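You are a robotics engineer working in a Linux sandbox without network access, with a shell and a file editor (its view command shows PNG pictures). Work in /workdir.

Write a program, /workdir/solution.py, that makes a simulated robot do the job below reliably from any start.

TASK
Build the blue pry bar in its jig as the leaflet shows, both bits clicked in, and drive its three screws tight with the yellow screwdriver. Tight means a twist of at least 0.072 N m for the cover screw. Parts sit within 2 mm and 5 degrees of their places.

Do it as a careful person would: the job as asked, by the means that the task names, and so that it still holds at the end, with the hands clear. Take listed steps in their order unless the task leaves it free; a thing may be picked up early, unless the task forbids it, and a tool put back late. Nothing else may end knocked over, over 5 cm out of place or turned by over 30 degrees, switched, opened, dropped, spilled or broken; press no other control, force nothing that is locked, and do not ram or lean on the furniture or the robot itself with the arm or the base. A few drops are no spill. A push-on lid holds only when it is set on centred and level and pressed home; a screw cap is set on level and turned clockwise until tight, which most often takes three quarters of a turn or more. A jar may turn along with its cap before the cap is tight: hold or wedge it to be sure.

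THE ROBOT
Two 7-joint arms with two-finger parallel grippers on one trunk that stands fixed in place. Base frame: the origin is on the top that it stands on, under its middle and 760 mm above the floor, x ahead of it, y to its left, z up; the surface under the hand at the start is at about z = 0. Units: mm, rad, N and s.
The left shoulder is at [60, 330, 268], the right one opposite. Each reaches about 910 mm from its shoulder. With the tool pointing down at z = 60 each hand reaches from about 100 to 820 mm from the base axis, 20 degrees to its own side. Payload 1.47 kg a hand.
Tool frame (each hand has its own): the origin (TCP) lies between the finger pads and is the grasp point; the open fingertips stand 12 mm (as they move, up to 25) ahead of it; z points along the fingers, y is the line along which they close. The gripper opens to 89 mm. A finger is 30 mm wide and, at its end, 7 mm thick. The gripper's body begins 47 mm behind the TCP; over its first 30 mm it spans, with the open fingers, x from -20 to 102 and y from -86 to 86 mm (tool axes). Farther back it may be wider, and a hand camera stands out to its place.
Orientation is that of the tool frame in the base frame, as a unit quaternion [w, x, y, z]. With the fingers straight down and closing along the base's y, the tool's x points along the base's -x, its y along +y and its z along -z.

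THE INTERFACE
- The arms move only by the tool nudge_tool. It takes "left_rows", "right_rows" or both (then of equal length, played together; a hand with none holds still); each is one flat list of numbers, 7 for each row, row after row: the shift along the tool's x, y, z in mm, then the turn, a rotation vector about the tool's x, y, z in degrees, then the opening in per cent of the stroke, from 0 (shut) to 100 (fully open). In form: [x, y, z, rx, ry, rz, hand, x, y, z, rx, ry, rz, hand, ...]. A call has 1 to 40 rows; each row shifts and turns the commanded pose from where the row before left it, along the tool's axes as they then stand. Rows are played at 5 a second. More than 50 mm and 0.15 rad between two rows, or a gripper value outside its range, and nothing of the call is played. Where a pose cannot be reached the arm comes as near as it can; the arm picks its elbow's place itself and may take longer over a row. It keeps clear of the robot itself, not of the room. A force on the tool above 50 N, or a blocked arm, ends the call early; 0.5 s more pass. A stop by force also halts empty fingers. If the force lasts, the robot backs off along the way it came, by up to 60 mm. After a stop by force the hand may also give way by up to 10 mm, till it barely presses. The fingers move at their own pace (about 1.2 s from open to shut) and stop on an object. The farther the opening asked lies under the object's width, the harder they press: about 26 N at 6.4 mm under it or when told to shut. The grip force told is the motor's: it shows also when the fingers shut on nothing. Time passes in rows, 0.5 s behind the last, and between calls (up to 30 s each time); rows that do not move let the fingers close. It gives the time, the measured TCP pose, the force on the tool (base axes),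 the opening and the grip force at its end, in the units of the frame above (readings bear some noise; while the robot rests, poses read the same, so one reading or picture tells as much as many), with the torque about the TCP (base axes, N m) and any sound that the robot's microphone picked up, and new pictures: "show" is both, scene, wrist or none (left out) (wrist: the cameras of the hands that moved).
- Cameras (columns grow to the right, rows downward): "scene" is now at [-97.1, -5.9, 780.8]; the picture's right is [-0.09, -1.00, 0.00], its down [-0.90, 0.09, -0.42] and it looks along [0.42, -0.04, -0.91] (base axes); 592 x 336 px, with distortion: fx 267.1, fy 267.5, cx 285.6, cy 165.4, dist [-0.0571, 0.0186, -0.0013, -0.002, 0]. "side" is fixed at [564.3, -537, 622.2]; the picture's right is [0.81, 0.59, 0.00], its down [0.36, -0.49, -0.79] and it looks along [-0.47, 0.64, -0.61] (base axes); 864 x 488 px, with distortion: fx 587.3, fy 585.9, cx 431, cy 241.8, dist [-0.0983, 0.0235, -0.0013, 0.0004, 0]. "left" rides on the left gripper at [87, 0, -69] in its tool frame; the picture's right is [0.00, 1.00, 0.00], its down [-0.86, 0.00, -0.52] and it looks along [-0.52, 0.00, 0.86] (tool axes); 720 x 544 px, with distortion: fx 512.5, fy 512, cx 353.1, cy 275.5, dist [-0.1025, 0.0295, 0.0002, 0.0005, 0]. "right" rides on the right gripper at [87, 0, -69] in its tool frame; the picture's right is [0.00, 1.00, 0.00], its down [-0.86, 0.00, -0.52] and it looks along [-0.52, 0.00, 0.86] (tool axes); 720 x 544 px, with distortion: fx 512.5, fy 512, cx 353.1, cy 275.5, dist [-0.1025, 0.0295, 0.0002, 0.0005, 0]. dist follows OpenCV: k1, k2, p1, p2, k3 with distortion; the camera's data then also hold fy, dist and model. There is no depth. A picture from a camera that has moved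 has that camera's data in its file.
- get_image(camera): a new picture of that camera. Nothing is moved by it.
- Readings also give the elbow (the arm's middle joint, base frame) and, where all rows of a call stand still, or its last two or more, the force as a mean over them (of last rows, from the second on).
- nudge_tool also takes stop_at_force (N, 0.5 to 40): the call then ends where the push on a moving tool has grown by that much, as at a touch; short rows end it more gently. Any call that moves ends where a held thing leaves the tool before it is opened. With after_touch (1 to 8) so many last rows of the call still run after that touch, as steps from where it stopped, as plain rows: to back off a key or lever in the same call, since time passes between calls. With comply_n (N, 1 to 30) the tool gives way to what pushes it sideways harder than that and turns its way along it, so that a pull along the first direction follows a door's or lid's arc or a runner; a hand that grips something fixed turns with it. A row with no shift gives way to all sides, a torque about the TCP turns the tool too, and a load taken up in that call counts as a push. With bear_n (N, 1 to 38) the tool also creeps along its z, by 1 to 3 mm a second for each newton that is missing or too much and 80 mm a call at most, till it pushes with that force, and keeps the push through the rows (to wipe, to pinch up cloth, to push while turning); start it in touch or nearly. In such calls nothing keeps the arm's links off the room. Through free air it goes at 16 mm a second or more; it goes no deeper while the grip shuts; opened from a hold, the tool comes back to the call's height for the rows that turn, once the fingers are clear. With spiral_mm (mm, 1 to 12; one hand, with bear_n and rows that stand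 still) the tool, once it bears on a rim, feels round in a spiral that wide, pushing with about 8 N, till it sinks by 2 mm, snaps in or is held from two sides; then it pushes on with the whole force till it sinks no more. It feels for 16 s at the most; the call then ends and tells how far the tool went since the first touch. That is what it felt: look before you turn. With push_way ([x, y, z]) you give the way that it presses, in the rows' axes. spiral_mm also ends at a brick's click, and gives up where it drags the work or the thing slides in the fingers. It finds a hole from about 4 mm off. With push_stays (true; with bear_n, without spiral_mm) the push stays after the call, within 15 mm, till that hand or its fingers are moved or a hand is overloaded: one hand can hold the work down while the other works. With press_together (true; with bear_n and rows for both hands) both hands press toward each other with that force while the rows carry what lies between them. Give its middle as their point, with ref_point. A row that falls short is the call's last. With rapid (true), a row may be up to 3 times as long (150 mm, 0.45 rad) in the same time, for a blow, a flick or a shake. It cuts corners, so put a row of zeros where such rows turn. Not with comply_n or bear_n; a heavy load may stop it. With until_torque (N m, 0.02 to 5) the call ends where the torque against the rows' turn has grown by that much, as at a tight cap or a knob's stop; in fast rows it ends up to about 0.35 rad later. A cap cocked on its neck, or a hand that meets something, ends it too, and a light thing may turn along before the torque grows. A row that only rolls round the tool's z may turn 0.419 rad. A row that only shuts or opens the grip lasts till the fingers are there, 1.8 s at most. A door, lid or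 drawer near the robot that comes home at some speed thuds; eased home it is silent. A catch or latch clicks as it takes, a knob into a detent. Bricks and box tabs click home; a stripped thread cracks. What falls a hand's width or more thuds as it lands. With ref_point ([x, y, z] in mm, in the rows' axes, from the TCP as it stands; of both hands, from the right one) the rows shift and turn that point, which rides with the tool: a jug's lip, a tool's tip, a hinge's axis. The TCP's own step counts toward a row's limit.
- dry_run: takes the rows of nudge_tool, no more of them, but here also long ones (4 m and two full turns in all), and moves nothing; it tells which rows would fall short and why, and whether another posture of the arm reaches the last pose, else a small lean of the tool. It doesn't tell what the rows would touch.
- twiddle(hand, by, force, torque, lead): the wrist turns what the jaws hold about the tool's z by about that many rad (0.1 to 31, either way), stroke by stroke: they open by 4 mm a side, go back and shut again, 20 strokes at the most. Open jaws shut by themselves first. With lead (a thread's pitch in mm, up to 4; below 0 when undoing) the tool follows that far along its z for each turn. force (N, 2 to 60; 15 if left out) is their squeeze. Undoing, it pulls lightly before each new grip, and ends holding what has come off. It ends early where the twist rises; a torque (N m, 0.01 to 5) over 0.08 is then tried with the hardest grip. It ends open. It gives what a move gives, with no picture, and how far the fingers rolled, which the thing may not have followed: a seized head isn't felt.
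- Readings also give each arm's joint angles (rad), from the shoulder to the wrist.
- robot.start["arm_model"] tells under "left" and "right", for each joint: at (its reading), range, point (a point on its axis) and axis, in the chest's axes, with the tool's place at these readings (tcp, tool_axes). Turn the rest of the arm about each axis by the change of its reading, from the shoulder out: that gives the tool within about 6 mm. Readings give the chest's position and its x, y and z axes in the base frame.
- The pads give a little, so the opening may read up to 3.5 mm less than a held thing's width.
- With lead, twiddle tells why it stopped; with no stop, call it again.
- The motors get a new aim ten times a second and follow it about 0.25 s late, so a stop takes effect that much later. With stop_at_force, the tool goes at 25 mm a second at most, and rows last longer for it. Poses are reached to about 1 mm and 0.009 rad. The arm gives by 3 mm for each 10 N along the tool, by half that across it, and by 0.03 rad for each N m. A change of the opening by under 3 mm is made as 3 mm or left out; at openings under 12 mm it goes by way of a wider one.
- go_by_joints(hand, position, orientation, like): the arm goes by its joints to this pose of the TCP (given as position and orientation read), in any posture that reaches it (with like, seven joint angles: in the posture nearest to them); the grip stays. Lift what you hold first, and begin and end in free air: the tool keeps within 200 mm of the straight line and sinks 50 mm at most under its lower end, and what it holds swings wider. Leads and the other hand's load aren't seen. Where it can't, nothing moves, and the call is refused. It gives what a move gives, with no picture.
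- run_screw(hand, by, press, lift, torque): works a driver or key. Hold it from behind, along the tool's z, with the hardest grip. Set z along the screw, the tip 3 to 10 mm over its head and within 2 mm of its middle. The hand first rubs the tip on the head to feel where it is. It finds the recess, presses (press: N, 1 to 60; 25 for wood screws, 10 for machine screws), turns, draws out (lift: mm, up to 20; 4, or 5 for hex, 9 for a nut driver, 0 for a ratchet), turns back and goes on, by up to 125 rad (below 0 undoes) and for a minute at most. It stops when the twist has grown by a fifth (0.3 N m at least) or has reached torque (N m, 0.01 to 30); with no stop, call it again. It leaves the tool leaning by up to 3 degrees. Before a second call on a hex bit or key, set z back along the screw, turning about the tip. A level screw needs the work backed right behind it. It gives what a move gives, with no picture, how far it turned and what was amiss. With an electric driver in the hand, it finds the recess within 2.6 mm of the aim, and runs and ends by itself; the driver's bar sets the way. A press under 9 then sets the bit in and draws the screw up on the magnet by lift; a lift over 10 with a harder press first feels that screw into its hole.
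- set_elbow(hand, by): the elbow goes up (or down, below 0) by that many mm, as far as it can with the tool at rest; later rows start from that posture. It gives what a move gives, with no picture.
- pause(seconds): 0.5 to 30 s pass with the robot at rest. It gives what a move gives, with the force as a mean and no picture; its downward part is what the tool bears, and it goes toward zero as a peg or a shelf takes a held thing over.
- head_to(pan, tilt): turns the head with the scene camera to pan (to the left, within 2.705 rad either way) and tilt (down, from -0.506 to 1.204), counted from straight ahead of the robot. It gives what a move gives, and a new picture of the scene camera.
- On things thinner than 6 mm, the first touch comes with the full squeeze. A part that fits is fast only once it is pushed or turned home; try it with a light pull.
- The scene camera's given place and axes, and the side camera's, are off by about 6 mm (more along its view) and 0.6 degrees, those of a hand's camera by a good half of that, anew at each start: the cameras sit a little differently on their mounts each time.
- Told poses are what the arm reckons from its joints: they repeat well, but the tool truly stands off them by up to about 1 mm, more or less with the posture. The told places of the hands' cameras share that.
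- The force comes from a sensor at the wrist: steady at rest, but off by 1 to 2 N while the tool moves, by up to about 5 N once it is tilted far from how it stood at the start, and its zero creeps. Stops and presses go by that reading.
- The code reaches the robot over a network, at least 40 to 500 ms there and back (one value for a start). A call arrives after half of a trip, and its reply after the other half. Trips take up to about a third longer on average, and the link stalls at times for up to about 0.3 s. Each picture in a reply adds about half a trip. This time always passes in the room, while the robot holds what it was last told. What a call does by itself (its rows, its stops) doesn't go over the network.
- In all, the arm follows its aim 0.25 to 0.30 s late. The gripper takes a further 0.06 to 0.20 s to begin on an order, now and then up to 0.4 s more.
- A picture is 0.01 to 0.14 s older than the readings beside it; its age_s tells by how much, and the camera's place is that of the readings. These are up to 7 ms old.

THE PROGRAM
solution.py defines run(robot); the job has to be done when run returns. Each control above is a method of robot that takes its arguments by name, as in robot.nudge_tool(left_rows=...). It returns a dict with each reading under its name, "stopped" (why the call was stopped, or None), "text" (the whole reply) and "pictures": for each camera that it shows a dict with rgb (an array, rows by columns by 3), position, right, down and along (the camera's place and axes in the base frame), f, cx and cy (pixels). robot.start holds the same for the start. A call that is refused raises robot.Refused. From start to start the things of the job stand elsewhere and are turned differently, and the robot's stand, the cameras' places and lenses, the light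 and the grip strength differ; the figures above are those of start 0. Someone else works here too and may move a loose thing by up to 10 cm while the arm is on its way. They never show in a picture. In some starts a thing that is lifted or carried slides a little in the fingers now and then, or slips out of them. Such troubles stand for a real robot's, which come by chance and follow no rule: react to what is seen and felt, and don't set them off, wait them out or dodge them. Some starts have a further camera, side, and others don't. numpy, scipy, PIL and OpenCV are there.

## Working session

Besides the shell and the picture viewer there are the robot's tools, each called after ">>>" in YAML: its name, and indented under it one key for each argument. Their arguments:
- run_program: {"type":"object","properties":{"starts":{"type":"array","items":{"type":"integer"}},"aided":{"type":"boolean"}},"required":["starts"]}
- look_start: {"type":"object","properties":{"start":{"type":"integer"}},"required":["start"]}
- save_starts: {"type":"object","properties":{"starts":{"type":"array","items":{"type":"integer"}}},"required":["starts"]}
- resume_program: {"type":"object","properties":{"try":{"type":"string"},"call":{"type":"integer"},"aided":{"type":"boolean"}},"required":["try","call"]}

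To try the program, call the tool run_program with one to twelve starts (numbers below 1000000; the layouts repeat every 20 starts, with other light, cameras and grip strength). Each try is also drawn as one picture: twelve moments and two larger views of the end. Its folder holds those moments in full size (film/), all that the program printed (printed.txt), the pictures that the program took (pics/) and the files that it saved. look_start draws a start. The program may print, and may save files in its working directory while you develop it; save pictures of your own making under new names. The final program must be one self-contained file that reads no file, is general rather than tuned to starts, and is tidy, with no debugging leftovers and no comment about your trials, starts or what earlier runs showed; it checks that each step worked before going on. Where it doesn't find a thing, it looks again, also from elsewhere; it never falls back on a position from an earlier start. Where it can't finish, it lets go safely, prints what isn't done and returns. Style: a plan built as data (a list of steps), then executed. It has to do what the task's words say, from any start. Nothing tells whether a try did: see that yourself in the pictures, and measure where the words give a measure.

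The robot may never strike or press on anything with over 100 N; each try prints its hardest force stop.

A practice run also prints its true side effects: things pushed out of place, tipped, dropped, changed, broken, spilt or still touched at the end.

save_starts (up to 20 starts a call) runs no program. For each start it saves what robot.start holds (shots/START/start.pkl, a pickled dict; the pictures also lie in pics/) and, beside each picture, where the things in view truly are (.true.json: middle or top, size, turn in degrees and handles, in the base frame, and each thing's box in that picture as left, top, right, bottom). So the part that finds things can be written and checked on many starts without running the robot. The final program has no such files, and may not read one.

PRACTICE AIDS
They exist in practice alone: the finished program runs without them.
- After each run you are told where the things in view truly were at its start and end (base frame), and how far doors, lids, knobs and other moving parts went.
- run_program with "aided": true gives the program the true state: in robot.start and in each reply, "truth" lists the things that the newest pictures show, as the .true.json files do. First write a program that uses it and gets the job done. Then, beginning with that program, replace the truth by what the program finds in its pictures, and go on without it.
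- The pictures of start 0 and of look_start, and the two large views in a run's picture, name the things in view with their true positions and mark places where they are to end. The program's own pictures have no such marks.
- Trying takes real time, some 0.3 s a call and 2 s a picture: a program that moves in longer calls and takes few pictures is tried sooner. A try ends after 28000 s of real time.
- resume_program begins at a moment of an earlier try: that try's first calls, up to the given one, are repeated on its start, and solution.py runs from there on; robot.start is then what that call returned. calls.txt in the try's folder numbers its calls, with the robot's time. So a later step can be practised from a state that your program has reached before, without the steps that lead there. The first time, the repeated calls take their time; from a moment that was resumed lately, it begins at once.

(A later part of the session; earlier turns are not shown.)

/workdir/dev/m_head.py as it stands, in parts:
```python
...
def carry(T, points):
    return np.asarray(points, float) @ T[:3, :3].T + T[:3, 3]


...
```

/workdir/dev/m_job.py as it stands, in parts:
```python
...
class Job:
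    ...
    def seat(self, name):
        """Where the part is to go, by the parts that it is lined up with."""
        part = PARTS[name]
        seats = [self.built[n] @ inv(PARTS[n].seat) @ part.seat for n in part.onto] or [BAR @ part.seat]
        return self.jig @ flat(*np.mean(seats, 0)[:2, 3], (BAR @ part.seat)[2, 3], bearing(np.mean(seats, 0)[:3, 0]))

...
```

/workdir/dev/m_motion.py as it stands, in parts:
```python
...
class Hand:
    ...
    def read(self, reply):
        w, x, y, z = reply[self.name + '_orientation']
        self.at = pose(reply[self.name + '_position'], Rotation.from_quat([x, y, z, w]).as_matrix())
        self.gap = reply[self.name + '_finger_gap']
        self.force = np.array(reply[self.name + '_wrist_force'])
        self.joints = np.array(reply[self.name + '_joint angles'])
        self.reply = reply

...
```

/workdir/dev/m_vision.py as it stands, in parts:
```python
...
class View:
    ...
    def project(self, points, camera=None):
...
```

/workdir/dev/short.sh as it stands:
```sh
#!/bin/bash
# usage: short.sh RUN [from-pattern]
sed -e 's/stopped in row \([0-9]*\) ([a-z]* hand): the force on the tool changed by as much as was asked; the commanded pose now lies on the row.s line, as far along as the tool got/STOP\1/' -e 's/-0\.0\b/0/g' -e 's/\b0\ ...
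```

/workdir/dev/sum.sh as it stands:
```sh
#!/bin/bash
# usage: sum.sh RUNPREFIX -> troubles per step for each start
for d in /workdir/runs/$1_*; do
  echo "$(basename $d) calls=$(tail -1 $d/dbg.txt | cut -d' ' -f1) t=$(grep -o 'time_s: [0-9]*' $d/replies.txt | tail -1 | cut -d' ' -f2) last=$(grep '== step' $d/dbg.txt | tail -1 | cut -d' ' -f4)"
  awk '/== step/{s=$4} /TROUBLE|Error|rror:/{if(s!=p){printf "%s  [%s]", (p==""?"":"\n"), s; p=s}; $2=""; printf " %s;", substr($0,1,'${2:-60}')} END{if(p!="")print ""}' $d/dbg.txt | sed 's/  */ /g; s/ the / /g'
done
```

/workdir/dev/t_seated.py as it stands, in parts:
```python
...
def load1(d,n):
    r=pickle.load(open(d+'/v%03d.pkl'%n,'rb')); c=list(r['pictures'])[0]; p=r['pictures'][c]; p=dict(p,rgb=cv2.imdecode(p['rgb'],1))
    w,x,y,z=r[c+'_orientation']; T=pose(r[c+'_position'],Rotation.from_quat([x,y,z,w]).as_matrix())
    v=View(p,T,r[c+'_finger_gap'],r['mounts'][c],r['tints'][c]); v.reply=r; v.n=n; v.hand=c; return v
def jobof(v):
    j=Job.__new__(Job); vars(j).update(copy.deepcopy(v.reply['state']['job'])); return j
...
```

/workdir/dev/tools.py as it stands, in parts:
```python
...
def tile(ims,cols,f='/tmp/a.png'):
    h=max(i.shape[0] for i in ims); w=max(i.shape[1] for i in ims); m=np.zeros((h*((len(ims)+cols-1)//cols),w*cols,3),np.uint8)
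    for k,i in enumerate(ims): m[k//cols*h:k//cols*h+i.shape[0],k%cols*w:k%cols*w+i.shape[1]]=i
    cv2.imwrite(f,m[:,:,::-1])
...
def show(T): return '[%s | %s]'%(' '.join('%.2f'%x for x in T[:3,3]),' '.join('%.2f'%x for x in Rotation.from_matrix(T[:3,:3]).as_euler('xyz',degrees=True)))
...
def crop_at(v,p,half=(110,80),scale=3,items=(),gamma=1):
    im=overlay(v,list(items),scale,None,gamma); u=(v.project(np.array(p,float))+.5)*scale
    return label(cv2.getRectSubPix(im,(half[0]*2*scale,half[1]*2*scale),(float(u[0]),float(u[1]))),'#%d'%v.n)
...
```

>>> run_program:
  starts: [404,410,412,415,402,414,418,419]

```text
start 404: the program ran to its end; ended at 1428 s after 415 calls; force stops 0; side effects: none; picture: runs/037_start404/film.png
truly, at the start (base frame, mm): pry bar jig middle [185.0, -250.0, 15.0], turned -90.0 degrees; pry bar back plate middle [181.0, 39.0, 24.0], turned -88.0 degrees; pry bar core middle [224.0, 35.0, 19.0], turned -88.0 degrees; pry bar cover plate middle [265.0, 42.0, 17.0], turned -88.0 degrees; pocket clip middle [137.0, 106.0, 19.0], turned -88.0 degrees; red banded bit middle [139.0, 52.0, 19.0], turned -88.0 degrees; green banded bit middle [140.0, 21.0, 19.0], turned -88.0 degrees; cover screw middle [147.0, -109.0, 8.0], turned 80.0 degrees; cover screw middle [177.0, -118.0, 8.0], turned 8.0 degrees; cover screw middle [144.0, -68.0, 18.0], turned -88.0 degrees; threadlocker cap middle [535.0, -480.0, 67.0], turned -80.0 degrees; threadlocker stick middle [535.0, -480.0, 34.0], turned -80.0 degrees; two millimetre hex bit middle [448.0, -532.0, 23.0], turned 0.0 degrees; size eight star bit middle [422.0, -532.0, 23.0], turned 0.0 degrees; two and a half millimetre hex bit middle [448.0, -556.0, 23.0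], turned 0.0 degrees; size ten star bit middle [422.0, -556.0, 23.0], turned 0.0 degrees
truly, at the end (base frame, mm): pry bar jig middle [190.0, -249.0, 15.0], turned -90.0 degrees; pry bar back plate middle [190.0, -236.0, 30.0], turned -90.0 degrees; pry bar core middle [191.0, -249.0, 29.0], turned -90.0 degrees; pry bar cover plate middle [191.0, -236.0, 33.0], turned -90.0 degrees; pocket clip middle [191.0, -190.0, 38.0], turned -90.0 degrees; red banded bit middle [191.0, -247.0, 30.0], turned -90.0 degrees; green banded bit middle [191.0, -277.0, 30.0], turned -90.0 degrees; cover screw middle [191.0, -170.0, 32.0], turned -34.0 degrees; cover screw middle [191.0, -224.0, 31.0], turned -111.0 degrees; cover screw middle [190.0, -306.0, 31.0], turned 56.0 degrees
truly, parts that move: calliper slide slides from 0 (shut) to 100 (open) mm: -0 at the start, -0 to -0 on the way, -0 at the end; kitchen scale tare button slides from 0 (shut) to 2 (open) mm: -0 at the start, -0 to -0 on the way, -0 at the end; surface cleaner bottle trigger turns from 0 (shut) to 20 (open) degrees: -0 at the start, -0 to -0 on the way, -0 at the end
The pry bar is built.

start 410: the program ran to its end; ended at 1197 s after 428 calls; force stops 0; side effects: pb screw3 is still touched; picture: runs/037_start410/film.png
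truly, at the start (base frame, mm): pry bar jig middle [167.0, -279.0, 15.0], turned 96.0 degrees; pry bar back plate middle [196.0, 19.0, 24.0], turned -94.0 degrees; pry bar core middle [246.0, -35.0, 19.0], turned -90.0 degrees; pry bar cover plate middle [288.0, -29.0, 17.0], turned -90.0 degrees; pocket clip middle [162.0, 39.0, 19.0], turned -90.0 degrees; red banded bit middle [162.0, -15.0, 19.0], turned -90.0 degrees; green banded bit middle [162.0, -45.0, 19.0], turned -90.0 degrees; cover screw middle [162.0, -79.0, 18.0], turned -90.0 degrees; cover screw middle [162.0, -107.0, 18.0], turned -90.0 degrees; cover screw middle [144.0, -146.0, 16.0], turned -70.0 degrees; pry bar leaflet middle [425.0, -200.0, 133.0], turned -90.0 degrees; parts board middle [225.0, -35.0, 11.0], turned -90.0 degrees; cross screwdriver middle [258.0, -371.0, 15.0], turned -91.0 degrees; steel parts dish middle [310.0, 205.0, 21.0], turned -90.0 degrees; threadlocker cap middle [535.0, -530.0, 67.0], turned -80.0 degrees; size eight star bit middle [422.0, -582.0, 23.0], turned 0.0 degrees
truly, at the end (base frame, mm): pry bar jig middle [230.0, -282.0, 15.0], turned 90.0 degrees; pry bar back plate middle [230.0, -295.0, 30.0], turned 90.0 degrees; pry bar core middle [229.0, -282.0, 29.0], turned 90.0 degrees; pry bar cover plate middle [229.0, -295.0, 33.0], turned 90.0 degrees; pocket clip middle [229.0, -341.0, 38.0], turned 90.0 degrees; red banded bit middle [229.0, -286.0, 30.0], turned 90.0 degrees; green banded bit middle [230.0, -256.0, 30.0], turned 90.0 degrees; cover screw middle [162.0, -79.0, 18.0], turned -90.0 degrees; cover screw middle [162.0, -107.0, 18.0], turned -90.0 degrees; cover screw middle [227.0, -353.0, 63.0], turned 161.0 degrees; cross screwdriver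 middle [254.0, -464.0, 15.0], turned 0.0 degrees; pry bar leaflet middle [425.0, -200.0, 133.0], turned -90.0 degrees; cross screwdriver middle [254.0, -585.0, 11.0], turned 3.0 degrees; flat screwdriver middle [259.0, -635.0, 11.0], turned -2.0 degrees; size eight star bit middle [422.0, -582.0, 23.0], turned 0.0 degrees; two millimetre hex bit middle [448.0, -582.0, 23.0], turned 0.0 degrees
truly, parts that move: calliper slide slides from 0 (shut) to 100 (open) mm: -0 at the start, -0 to -0 on the way, -0 at the end; kitchen scale tare button slides from 0 (shut) to 2 (open) mm: -0 at the start, -0 to -0 on the way, -0 at the end; surface cleaner bottle trigger turns from 0 (shut) to 20 (open) degrees: -0 at the start, -0 to -0 on the way, -0 at the end
Could not set the rear screw in its hole: the left hand stopped short: out of reach.
Could not slide the jig back: the left hand stopped short: out of reach.
CRASH AttributeError("'NoneType' object has no attribute 'held'")

start 412: the program ran to its end; ended at 1540 s after 469 calls; force stops 0; side effects: none; picture: runs/037_start412/film.png
truly, at the start (base frame, mm): pry bar jig middle [185.0, -250.0, 15.0], turned -90.0 degrees; pry bar back plate middle [204.0, 20.0, 24.0], turned -90.0 degrees; pry bar core middle [246.0, 15.0, 19.0], turned -90.0 degrees; pry bar cover plate middle [288.0, 21.0, 17.0], turned -90.0 degrees; pocket clip middle [162.0, 89.0, 19.0], turned -90.0 degrees; red banded bit middle [162.0, 35.0, 19.0], turned -90.0 degrees; green banded bit middle [162.0, 4.0, 19.0], turned -90.0 degrees; cover screw middle [162.0, -29.0, 18.0], turned -90.0 degrees; cover screw middle [162.0, -57.0, 18.0], turned -90.0 degrees; cover screw middle [162.0, -85.0, 18.0],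 turned -90.0 degrees; threadlocker cap middle [535.0, -480.0, 67.0], turned -80.0 degrees; threadlocker stick middle [535.0, -480.0, 34.0], turned -80.0 degrees; pry bar leaflet middle [425.0, -150.0, 133.0], turned -90.0 degrees; two millimetre hex bit middle [448.0, -532.0, 23.0], turned 0.0 degrees; size eight star bit middle [422.0, -532.0, 23.0], turned 0.0 degrees; two and a half millimetre hex bit middle [448.0, -556.0, 23.0], turned 0.0 degrees
truly, at the end (base frame, mm): pry bar jig middle [194.0, -247.0, 15.0], turned -91.0 degrees; pry bar back plate middle [194.0, -233.0, 30.0], turned -91.0 degrees; pry bar core middle [194.0, -247.0, 29.0], turned -91.0 degrees; pry bar cover plate middle [194.0, -233.0, 33.0], turned -91.0 degrees; pocket clip middle [195.0, -187.0, 38.0], turned -91.0 degrees; red banded bit middle [194.0, -244.0, 30.0], turned -91.0 degrees; green banded bit middle [194.0, -274.0, 30.0], turned -91.0 degrees; cover screw middle [195.0, -167.0, 32.0], turned 155.0 degrees; cover screw middle [194.0, -303.0, 31.0], turned 57.0 degrees; cover screw middle [194.0, -221.0, 31.0], turned 149.0 degrees
truly, parts that move: calliper slide slides from 0 (shut) to 100 (open) mm: -0 at the start, -0 to -0 on the way, -0 at the end; kitchen scale tare button slides from 0 (shut) to 2 (open) mm: -0 at the start, -0 to -0 on the way, -0 at the end; surface cleaner bottle trigger turns from 0 (shut) to 20 (open) degrees: -0 at the start, -0 to -0 on the way, -0 at the end
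The pry bar is built.

start 415: the program ran to its end; ended at 1945 s after 518 calls; force stops 0; side effects: none; picture: runs/037_start415/film.png
truly, at the start (base frame, mm): pry bar jig middle [149.0, -192.0, 15.0], turned -89.0 degrees; pry bar back plate middle [203.0, 137.0, 24.0], turned -89.0 degrees; pry bar core middle [246.0, 133.0, 19.0], turned -89.0 degrees; pry bar cover plate middle [287.0, 140.0, 17.0], turned -89.0 degrees; pocket clip middle [160.0, 205.0, 19.0], turned -89.0 degrees; red banded bit middle [161.0, 151.0, 19.0], turned -89.0 degrees; green banded bit middle [162.0, 120.0, 19.0], turned -89.0 degrees; cover screw middle [151.0, 7.0, 8.0], turned 151.0 degrees; pry bar leaflet middle [425.0, -50.0, 133.0], turned -90.0 degrees; wristwatch middle [560.0, -190.0, 5.0], turned -93.0 degrees; cross screwdriver middle [258.0, -215.0, 15.0], turned -100.0 degrees; threadlocker cap middle [535.0, -380.0, 67.0], turned -80.0 degrees; steel parts dish middle [310.0, 355.0, 21.0], turned -90.0 degrees; threadlocker stick middle [535.0, -380.0, 34.0], turned -80.0 degrees; polishing cloth middle [580.0, 381.0, 1.0], its own corners [[474.0, 481.0, 1.0], [477.0, 287.0, 1.0], [674.0, 287.0, 2.0], [672.0, 482.0, 2.0]], 100% lying open; coin middle [665.0, -35.0, 1.0], turned -90.0 degrees
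truly, at the end (base frame, mm): pry bar jig middle [173.0, -168.0, 15.0], turned -88.0 degrees; pry bar back plate middle [172.0, -155.0, 30.0], turned -88.0 degrees; pry bar core middle [173.0, -169.0, 29.0], turned -88.0 degrees; pry bar cover plate middle [172.0, -156.0, 33.0], turned -88.0 degrees; pocket clip middle [171.0, -109.0, 38.0], turned -86.0 degrees; red banded bit middle [173.0, -166.0, 30.0], turned -88.0 degrees; green banded bit middle [174.0, -197.0, 30.0], turned -88.0 degrees; cover screw middle [170.0, -90.0, 32.0], turned -13.0 degrees; cover screw middle [172.0, -144.0, 31.0], turned -33.0 degrees; cover screw middle [175.0, -226.0, 31.0], turned 147.0 degrees
truly, parts that move: kitchen scale tare button slides from 0 (shut) to 2 (open) mm: -0 at the start, -0 to -0 on the way, -0 at the end; calliper slide slides from 0 (shut) to 100 (open) mm: -0 at the start, -0 to -0 on the way, -0 at the end; surface cleaner bottle trigger turns from 0 (shut) to 20 (open) degrees: -0 at the start, -0 to -0 on the way, -0 at the end
The pry bar is built.

start 402: the program ran to its end; ended at 2266 s after 645 calls; force stops 0; side effects: none; picture: runs/037_start402/film.png
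truly, at the start (base frame, mm): pry bar jig middle [198.0, -257.0, 15.0], turned -90.0 degrees; pry bar back plate middle [247.0, 93.0, 24.0], turned -92.0 degrees; pry bar core middle [289.0, 86.0, 19.0], turned -92.0 degrees; pry bar cover plate middle [331.0, 90.0, 17.0], turned -92.0 degrees; pocket clip middle [207.0, 163.0, 19.0], turned -92.0 degrees; red banded bit middle [205.0, 109.0, 19.0], turned -92.0 degrees; green banded bit middle [204.0, 78.0, 19.0], turned -92.0 degrees; cover screw middle [218.0, -71.0, 8.0], turned -38.0 degrees; cover screw middle [202.0, 17.0, 18.0], turned -92.0 degrees; cover screw middle [202.0, -11.0, 18.0], turned -92.0 degrees; pry bar leaflet middle [475.0, -100.0, 133.0], turned -90.0 degrees; cross screwdriver middle [302.0, -266.0, 15.0], turned -102.0 degrees; threadlocker cap middle [585.0, -430.0, 67.0], turned -80.0 degrees; parts board middle [268.0, 87.0, 11.0], turned -92.0 degrees; threadlocker stick middle [585.0, -430.0, 34.0], turned -80.0 degrees; size eight star bit middle [472.0, -482.0, 23.0], turned 0.0 degrees
truly, at the end (base frame, mm): pry bar jig middle [209.0, -245.0, 15.0], turned -91.0 degrees; pry bar back plate middle [209.0, -232.0, 30.0], turned -91.0 degrees; pry bar core middle [209.0, -246.0, 29.0], turned -91.0 degrees; pry bar cover plate middle [209.0, -233.0, 33.0], turned -91.0 degrees; pocket clip middle [210.0, -186.0, 38.0], turned -92.0 degrees; red banded bit middle [209.0, -242.0, 30.0], turned -91.0 degrees; green banded bit middle [208.0, -274.0, 31.0], turned -91.0 degrees; cover screw middle [209.0, -221.0, 31.0], turned -156.0 degrees; cover screw middle [208.0, -303.0, 31.0], turned 152.0 degrees; cover screw middle [211.0, -167.0, 32.0], turned 153.0 degrees
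truly, parts that move: calliper slide slides from 0 (shut) to 100 (open) mm: -0 at the start, -0 to -0 on the way, -0 at the end; kitchen scale tare button slides from 0 (shut) to 2 (open) mm: -0 at the start, -0 to -0 on the way, -0 at the end
The pry bar is built.

start 414: the program ran to its end; ended at 1691 s after 522 calls; force stops 0; side effects: none; picture: runs/037_start414/film.png
truly, at the start (base frame, mm): pry bar jig middle [254.0, -175.0, 15.0], turned -84.0 degrees; pry bar back plate middle [190.0, 259.0, 8.0], turned -173.0 degrees; pry bar core middle [289.0, 111.0, 19.0], turned -86.0 degrees; pry bar cover plate middle [330.0, 119.0, 17.0], turned -86.0 degrees; pocket clip middle [200.0, 179.0, 19.0], turned -86.0 degrees; red banded bit middle [204.0, 125.0, 19.0], turned -86.0 degrees; green banded bit middle [206.0, 94.0, 19.0], turned -86.0 degrees; cover screw middle [208.0, 61.0, 18.0], turned -86.0 degrees; cover screw middle [210.0, 33.0, 18.0], turned -86.0 degrees; cover screw middle [196.0, -5.0, 16.0], turned -59.0 degrees; pry bar leaflet middle [475.0, -50.0, 133.0], turned -90.0 degrees; parts board middle [268.0, 109.0, 11.0], turned -86.0 degrees; steel parts dish middle [360.0, 355.0, 21.0], turned -90.0 degrees; cross screwdriver middle [330.0, -210.0, 15.0], turned -90.0 degrees; wallet middle [660.0, 120.0, 9.0], turned -83.0 degrees; bunch of keys middle [630.0, -10.0, 3.0], turned -60.0 degrees
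truly, at the end (base frame, mm): pry bar jig middle [256.0, -182.0, 15.0], turned -85.0 degrees; pry bar back plate middle [255.0, -169.0, 30.0], turned -85.0 degrees; pry bar core middle [256.0, -183.0, 29.0], turned -85.0 degrees; pry bar cover plate middle [255.0, -170.0, 33.0], turned -85.0 degrees; pocket clip middle [279.0, -126.0, 19.0], turned -98.0 degrees; red banded bit middle [256.0, -179.0, 30.0], turned -85.0 degrees; green banded bit middle [258.0, -209.0, 30.0], turned -85.0 degrees; cover screw middle [283.0, -45.0, 4.0], turned 48.0 degrees; cover screw middle [173.0, -30.0, 33.0], turned -103.0 degrees; cover screw middle [311.0, -181.0, 4.0], turned 87.0 degrees
truly, parts that move: calliper slide slides from 0 (shut) to 100 (open) mm: -0 at the start, -0 to -0 on the way, -0 at the end; kitchen scale tare button slides from 0 (shut) to 2 (open) mm: -0 at the start, -0 to -0 on the way, -0 at the end
Could not set the front screw in its hole: the front screw lies where the fingers cannot take it.
Not done: set the front screw in its hole; drive the rear screw tight; drive the middle screw tight; drive the front screw tight.

start 418: the program ran to its end; ended at 1214 s after 419 calls; force stops 0; side effects: none; picture: runs/037_start418/film.png
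truly, at the start (base frame, mm): pry bar jig middle [220.0, -265.0, 15.0], turned 110.0 degrees; pry bar back plate middle [253.0, 69.0, 24.0], turned -90.0 degrees; pry bar core middle [295.0, 64.0, 19.0], turned -90.0 degrees; pry bar cover plate middle [337.0, 70.0, 17.0], turned -90.0 degrees; pocket clip middle [211.0, 138.0, 19.0], turned -90.0 degrees; red banded bit middle [211.0, 84.0, 19.0], turned -90.0 degrees; green banded bit middle [211.0, 53.0, 19.0], turned -90.0 degrees; cover screw middle [211.0, 19.0, 18.0], turned -90.0 degrees; cover screw middle [211.0, -9.0, 18.0], turned -90.0 degrees; cover screw middle [211.0, -37.0, 18.0], turned -90.0 degrees; pry bar leaflet middle [475.0, -100.0, 133.0], turned -90.0 degrees; threadlocker cap middle [585.0, -430.0, 67.0], turned -80.0 degrees; cross screwdriver middle [334.0, -270.0, 15.0], turned -90.0 degrees; size eight star bit middle [472.0, -482.0, 23.0], turned 0.0 degrees; two millimetre hex bit middle [498.0, -482.0, 23.0], turned 0.0 degrees; threadlocker stick middle [585.0, -430.0, 34.0], turned -80.0 degrees
truly, at the end (base frame, mm): pry bar jig middle [220.0, -265.0, 15.0], turned 110.0 degrees; pry bar back plate middle [225.0, -278.0, 30.0], turned 109.0 degrees; pry bar core middle [220.0, -265.0, 29.0], turned 109.0 degrees; pry bar cover plate middle [225.0, -278.0, 33.0], turned 109.0 degrees; pocket clip middle [241.0, -322.0, 38.0], turned 109.0 degrees; red banded bit middle [222.0, -269.0, 30.0], turned 109.0 degrees; green banded bit middle [212.0, -241.0, 30.0], turned 109.0 degrees; cover screw middle [202.0, -212.0, 34.0], turned -71.0 degrees; cover screw middle [229.0, -289.0, 34.0], turned -71.0 degrees; cover screw middle [247.0, -340.0, 35.0], turned -70.0 degrees
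truly, parts that move: calliper slide slides from 0 (shut) to 100 (open) mm: -0 at the start, -0 to -0 on the way, -0 at the end; kitchen scale tare button slides from 0 (shut) to 2 (open) mm: -0 at the start, -0 to -0 on the way, -0 at the end
Could not set the front screw in its hole: the fingers missed the front screw.
Not done: set the front screw in its hole; drive the rear screw tight; drive the middle screw tight; drive the front screw tight.

start 419: the program ran to its end; ended at 1483 s after 432 calls; force stops 0; side effects: none; picture: runs/037_start419/film.png
truly, at the start (base frame, mm): pry bar jig middle [187.0, -121.0, 15.0], turned 154.0 degrees; pry bar back plate middle [237.0, 177.0, 24.0], turned -87.0 degrees; pry bar core middle [279.0, 174.0, 19.0], turned -87.0 degrees; pry bar cover plate middle [321.0, 182.0, 17.0], turned -87.0 degrees; pocket clip middle [191.0, 243.0, 19.0], turned -87.0 degrees; red banded bit middle [194.0, 189.0, 19.0], turned -87.0 degrees; green banded bit middle [196.0, 158.0, 19.0], turned -87.0 degrees; cover screw middle [198.0, 125.0, 18.0], turned -87.0 degrees; cover screw middle [199.0, 97.0, 18.0], turned -87.0 degrees; cover screw middle [201.0, 69.0, 18.0], turned -87.0 degrees; pry bar leaflet middle [475.0, 0.0, 133.0], turned -90.0 degrees; steel parts dish middle [360.0, 405.0, 21.0], turned -90.0 degrees; cross screwdriver middle [330.0, -160.0, 15.0], turned -90.0 degrees; wristwatch middle [610.0, -140.0, 5.0], turned -93.0 degrees; bunch of keys middle [630.0, 40.0, 3.0], turned -60.0 degrees; vernier calliper middle [218.0, 452.0, 3.0], turned -90.0 degrees
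truly, at the end (base frame, mm): pry bar jig middle [187.0, -121.0, 15.0], turned 154.0 degrees; pry bar back plate middle [199.0, -127.0, 30.0], turned 154.0 degrees; pry bar core middle [187.0, -121.0, 29.0], turned 154.0 degrees; pry bar cover plate middle [199.0, -128.0, 33.0], turned 154.0 degrees; pocket clip middle [241.0, -148.0, 38.0], turned 156.0 degrees; red banded bit middle [190.0, -123.0, 30.0], turned 154.0 degrees; green banded bit middle [163.0, -110.0, 30.0], turned 154.0 degrees; cover screw middle [210.0, -132.0, 31.0], turned 18.0 degrees; cover screw middle [136.0, -97.0, 31.0], turned 25.0 degrees; cover screw middle [258.0, -156.0, 32.0], turned 35.0 degrees
truly, parts that move: kitchen scale tare button slides from 0 (shut) to 2 (open) mm: -0 at the start, -0 to -0 on the way, -0 at the end; calliper slide slides from 0 (shut) to 100 (open) mm: -0 at the start, -0 to -0 on the way, -0 at the end
The pry bar is built.
```

```bash
cd /workdir; dev/sum.sh 037 110
```

```text
037_start402 calls=#642 t=2265 last=22
 [8] #115 red bit does not click in;
 [11] #172 left hand stopped short: stopped in row 7 (left hand): held thing left tool; commanded p;
 [19] #460 front screw does not come tight; #467 right hand stopped short: stopped in row 6 (right hand): held thing left tool; commanded;
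 [20] #597 jig met something;
037_start404 calls=#412 t=1428 last=22
037_start410 calls= t=1196 last=17
 [3] #25 a finger met something at screwdriver;
 [5] #94 back plate is not where it was; #104 back plate is not where it was; #134 a finger met something at back plate;
 [12] #298 jig met something; #329 left hand stopped short: out of reach;
 [14] #360 left hand stopped short: out of reach; #377 left hand stopped short: out of reach; #394 left hand stopped short: out of reach; #396 left hand stopped short: out of reach; #398 left hand stopped short: out of reach; #400 left hand stopped short: out of reach; #402 left hand stopped short: out of reach; #404 left hand stopped short: out of reach;
 [15] #406 left hand stopped short: out of reach; #408 left hand stopped short: out of reach; #410 left hand stopped short: out of reach; #412 left hand stopped short: out of reach; #414 left hand stopped short: out of reach; #416 left hand stopped short: out of reach; #418 left hand stopped short: out of reach; #420 left hand stopped short: out of reach;
 [16] #421 left hand stopped short: out of reach; #422 left hand stopped short: out of reach; #423 left hand stopped short: out of reach; #424 left hand stopped short: out of reach; #425 left hand stopped short: out of reach; #426 left hand stopped short: out of reach; #427 left hand stopped short: out of reach; #428 left hand stopped short: out of reach;
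 [17] AttributeError: object has no attribute 'held';
037_start412 calls=#466 t=1540 last=22
 [16] #237 front screw is not in its seat;
037_start414 calls=#519 t=1690 last=20
 [16] #170 right hand stopped short: stopped in row 6 (right hand): held thing left tool; commanded; #194 right hand stopped short: stopped in row 14 (right hand): held thing left tool; commande; #220 fingers missed front screw; #270 fingers missed front screw; #337 fingers missed front screw; #407 front screw lies where fingers cannot take it; #441 fingers missed front screw; #512 front screw lies where fingers cannot take it;
037_start415 calls=#515 t=1945 last=22
 [17] #337 rear screw does not come tight;
 [20] #464 jig met something; #481 jig met something;
037_start418 calls=#416 t=1214 last=20
 [16] #192 front screw is not in its seat; #223 fingers missed front screw; #254 fingers missed front screw; #285 fingers missed front screw; #316 fingers missed front screw; #347 fingers missed front screw; #378 fingers missed front screw; #409 fingers missed front screw;
037_start419 calls=#429 t=1482 last=22
 [11] #114 cover plate is not in its seat;
 [12] #154 clip does not go into its seat; #195 clip does not go into its seat;
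```

```bash
cd /workdir; dev/short.sh 037_start418 'step 16' 170 | head -30; echo; dev/short.sh 037_start412 'step 16' 170 | head -24; for d in runs/037_*; do awk '/== step/{s=$5" "$6} / placed /{print s,$3,$4}' $d/dbg.txt; done | tr -d "(',)" | sort | awk '{k=($2=="screw")?$1"screw":($2=="bit")?"bit":$1; a[k]=a[k]" "$(NF-1)"/"$NF} END{for(k in a)print k,a[k]}'
```

```text
#175 == step 16 ('front screw',) cpu 48
#175 screw survey 1.35 [212.4 18.4 9.0|0 0 0] 0.42 [372.7 -14.6 0|0 0 0] 0.42 [242.2 -74.7 0|0 0 0] 0.34 [348.0 -165.3 9.0|0 0 0]
#175   hand left -90.00 40.72
#176   first 0.97 [209.3 23.8 0|0 0 0]
#177   second 0.69 [211.8 19.6 10.1|0 0 90.0]
#177   rests [211.8 19.6 10.0|0 0 90.0]
#183   gripped -0.21 8.80 [-0.9, -0.5, 0.4] [212.2 19.7 46.2|179.9 -0.1 -89.8]
#186   held 0.58 [0.5 0 0|0 0 0] 8.80
#186   jig 0.67 [220.1 -264.8 0.2|0.1 0 109.6]
#187   hover off [0 -0.1 0.1|0.3 0.1 0.2]
#188   short -0.62 [-0.7, 0.3, 0.1] None [0.2 -0.2 0.1|0.2 0 0.2]
#192   jig 0.65 [220.5 -264.8 -0.1|0.1 0 109.8]
#192   placed 0.53 0.48 [0 -0.2 0.5|0 0 0] [-0.3 -0.4 0.5|0 0 -0.1]
#192 TROUBLE the front screw is not in its seat
#199 jig 0.80 [220.8 -267.3 1.3|1.0 0 109.6] 0.80 [220.8 -267.3 1.3|1.0 0 109.6]
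#201   jig 0.66 [220.6 -264.8 0.2|0.1 0 109.7]
#201   placed 0.71 0.54 [-0.2 -0.2 0.9|0 0 0] [-0.5 -0.4 0.9|0 0 -0.1]
#211 screw rummaged 0.51 [200.6 -212.6 50.8|179.7 -1.7 -14.8] 0.51 [200.7 -212.8 51.1|179.9 0 -14.8] 0.50 [200.7 -212.9 50.9|179.9 -0.1 -23.0] 0.49 [200.8 -212.4 49.8|-17
#211   grip 4681 left 29.50 [200.7 -212.7 69.4|180.0 0 -84.4] 4.92 12 4.81 False False
#219   close 0.41 [201.9 -211.3 51.4|-179.6 0.2 -69.0] 0.41 [201.9 -211.3 51.4|-179.6 0.2 -69.0] 0.41 [201.7 -211.6 51.5|-178.5 -1.0 -6.1]
#219   grip 4709 left 32.50 [201.9 -211.3 69.4|-180.0 0 -94.6] 4.81 12 5.13 False False
#223   gripped 0.78 0.00 [-0.2, 0, 0.2] [201.9 -211.5 70.3|-179.8 0 -94.5]
#223 TROUBLE the fingers missed the front screw
#230 jig 1.19 [220.7 -267.0 0.9|1.3 -0.5 109.6] 0.88 [220.7 -267.0 0.9|1.3 -0.5 109.6]
#232   jig 0.67 [221.1 -264.9 0.3|0.2 0 109.8]
#232   placed 0.54 0.91 [0.1 -0.1 -0.2|0 0 0] [-0.2 -0.3 -0.2|0 0 -0.1]
#242 screw rummaged 0.51 [201.8 -212.3 51.1|-179.8 0 -90.7] 0.50 [201.8 -212.5 51.3|179.9 -0.1 -90.7] 0.49 [201.9 -212.6 51.6|179.9 -0.1 -94.6] 0.49 [201.9 -212.6 51.6|17
#242   grip 4714 left 29.50 [201.8 -212.4 69.4|180.0 0 -15.0] 4.80 12 5.14 False False
#250   close 0.32 [201.4 -211.7 52.1|-180.0 0 -177.4] 0.32 [201.9 -211.7 52.3|179.9 -2.3 -177.5] 0.32 [201.4 -211.7 52.2|180.0 0 -179.9]
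#250   grip 4727 left 32.50 [201.4 -211.7 69.8|180.0 0 0.8] 4.80 12 4.80 False False

#220 == step 16 ('front screw',) cpu 61
#220 screw survey 1.24 [163.9 -60.1 9.0|0 0 0] 0.40 [324.4 23.4 0|0 0 0] 0.36 [324.4 -148.2 0|0 0 0] 0.34 [322.6 141.7 9.0|0 0 0]
#220   hand left -90.00 4.51
#221   first 1.00 [158.3 -52.6 0|0 0 0] 0.34 [220.7 -107.3 0|0 0 0]
#222   second 0.47 [161.3 -57.2 11.7|0 0 90.0]
#222   rests [161.5 -56.2 10.0|0 0 90.0]
#228   gripped 0.04 8.80 [0.6, 0.9, -0.2] [162.0 -56.1 47.9|-179.9 0.1 -89.8]
#231   held 0.73 [-0.2 0 0|0 -0.1 0] 8.80
#231   jig 0.72 [225.1 -239.4 -0.4|-0.1 0.1 -92.1]
#232   hover off [-0.3 0.9 0.4|-0.1 -0.2 0.2]
#233   short -0.95 [1.1, 2.1, -1.7] None [0 0.5 0.5|-0.1 -0.2 0.2]
#237   jig 0.64 [225.7 -239.3 -0.1|-0.2 0 -92.1]
#237   placed 0.48 0.49 [-0.4 0.6 4.1|0 0 0] [-0.2 0.4 4.1|0 0 0]
#237 TROUBLE the front screw is not in its seat
#244 jig 0.87 [223.7 -240.1 0.7|-0.7 0.1 -91.8] 0.85 [223.7 -240.1 0.5|-0.8 0 -91.9]
#246   jig 0.74 [226.1 -240.4 0.5|-0.2 -0.2 -92.1]
#246   placed 0.82 1.00 [-0.2 0.3 0.6|0 0 0] [-0.1 0.1 0.6|0 0 0]
#246 == step 17 ('rear screw',) cpu 67
#256 screwdriver survey 0.50 [171.4 -478.9 12.5|0 -0.2 2.6] 0.33 [274.3 -477.0 18.7|0 0.1 175.1] 0.16 [243.0 -366.4 8.9|0 0 93.7] 0.14 [214.6 -296.0 2.5|0 0 82.9]
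#257   first 0.56 [170.0 -472.8 16.1|0 0 -1.4] 0.18 [273.9 -475.0 17.5|0 -0.7 -179.4]
#258   second 0.46 [170.2 -473.1 17.0|0 1.1 -1.1]
#262   gripped 0.45 33.70 [-0.3, 0, 0.3] [212.7 -473.8 31.5|-180.0 -0.1 -1.1]
#263 meeting right 5.68 [270.0 -15.2 169.5|-180.0 -89.5 90.0]
#268   driver 0.60 [0.3 0.9 0.3|0 1.5 -0.7]
core  0.77/0.98 0.79/0.98 0.85/1.00 0.85/1.00 0.85/1.00 0.88/1.00 0.91/0.98 0.91/1.00
clip  0.62/0.94 0.68/1.00 0.69/0.85 0.69/1.00 0.69/1.00 0.72/0.94 0.72/0.99 0.72/1.00
middlescrew  0.73/1.00 0.79/1.00 0.80/1.00 0.80/1.00 0.81/1.00 0.82/1.00 0.84/1.00
rearscrew  0.80/1.00 0.80/1.00 0.82/1.00 0.84/1.00 0.84/1.00 0.88/1.00 0.89/1.00
back  0.10/0.19 0.12/0.19 0.76/0.98 0.81/0.98 0.86/0.98 0.88/0.98 0.88/0.98 0.88/0.98 0.92/0.97 0.93/0.98
bit  0.54/0.99 0.55/1.00 0.56/1.00 0.64/1.00 0.65/1.00 0.71/1.00 0.76/1.00 0.76/1.00 0.52/1.00 0.53/0.99 0.60/1.00 0.64/0.98 0.68/1.00 0.75/1.00 0.77/1.00 0.80/1.00
frontscrew  0.19/0.10 0.19/0.10 0.19/0.10 0.19/0.10 0.20/0.10 0.20/0.10 0.21/0.10 0.48/0.49 0.53/0.48 0.54/0.91 0.56/0.55 0.59/0.55 0.61/0.51 0.61/0.55 0.61/0.58 0.68/1.00 0.71/0.54 0.74/1.00 0.80/1.00 0.81/1.00 0.82/1.00
cover  0.58/0.82 0.76/0.97 0.78/0.97 0.79/0.92 0.82/0.97 0.83/0.21 0.87/0.96 0.88/0.94 0.93/0.96 0.95/0.91
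```

```bash
cd /workdir; cat > /tmp/t3.py <<'E'
exec(open('/workdir/dev/t_seated.py').read().split("if __name__")[0])
ims=[]
for d,ns in (('037_start418',(191,192,200,201,231,232)),('037_start412',(236,237))):
    for n in ns:
        v=load1('/workdir/runs/'+d,n); j=jobof(v); S=j.seat('front screw')
        ims.append(crop_at(v,carry(S,(0,0,13)),(45,45),5,[]))
        print(n,v.hand,show(v.tool),v.tint, v.smooth[tuple(np.rint(v.project(carry(S,[(x,y,16) for x in (-2.4,2.4) for y in (-2.4,2.4)]))).astype(int).T[::-1])].round().tolist())
tile(ims,4)
E
OMP_NUM_THREADS=1 python3 /tmp/t3.py
```

```text
191 left [236.10 -172.70 94.30 | 179.77 0.12 -70.46] [0.04997795 0.1017143 ] [[79.0, 77.0, 71.0], [92.0, 92.0, 90.0], [68.0, 73.0, 76.0], [68.0, 90.0, 115.0]]
192 left [193.60 -187.50 94.30 | 179.77 0.12 -70.46] [0.04997795 0.1017143 ] [[87.0, 87.0, 84.0], [104.0, 102.0, 94.0], [67.0, 87.0, 108.0], [66.0, 96.0, 127.0]]
200 left [235.80 -175.20 95.20 | 179.94 -0.32 -70.37] [0.04997795 0.1017143 ] [[78.0, 83.0, 85.0], [48.0, 93.0, 143.0], [92.0, 91.0, 83.0], [104.0, 107.0, 109.0]]
201 left [193.00 -190.30 95.50 | 179.95 -0.32 -70.46] [0.04997795 0.1017143 ] [[73.0, 88.0, 101.0], [33.0, 57.0, 82.0], [102.0, 101.0, 94.0], [125.0, 122.0, 113.0]]
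231 left [235.50 -175.10 95.60 | -179.97 0.16 -70.72] [0.04997795 0.1017143 ] [[94.0, 93.0, 86.0], [53.0, 89.0, 128.0], [105.0, 105.0, 97.0], [92.0, 102.0, 115.0]]
232 left [192.60 -189.50 95.00 | -179.97 0.16 -70.78] [0.04997795 0.1017143 ] [[88.0, 87.0, 82.0], [28.0, 50.0, 72.0], [100.0, 98.0, 91.0], [101.0, 101.0, 96.0]]
236 left [279.00 -322.90 94.00 | 180.00 0.16 87.73] [0.06090132 0.04132085] [[181.0, 179.0, 176.0], [75.0, 66.0, 57.0], [68.0, 96.0, 129.0], [114.0, 106.0, 98.0]]
237 left [234.00 -321.90 94.40 | 180.00 0.16 87.73] [0.06090132 0.04132085] [[228.0, 220.0, 213.0], [62.0, 53.0, 44.0], [70.0, 106.0, 148.0], [153.0, 143.0, 132.0]]
```

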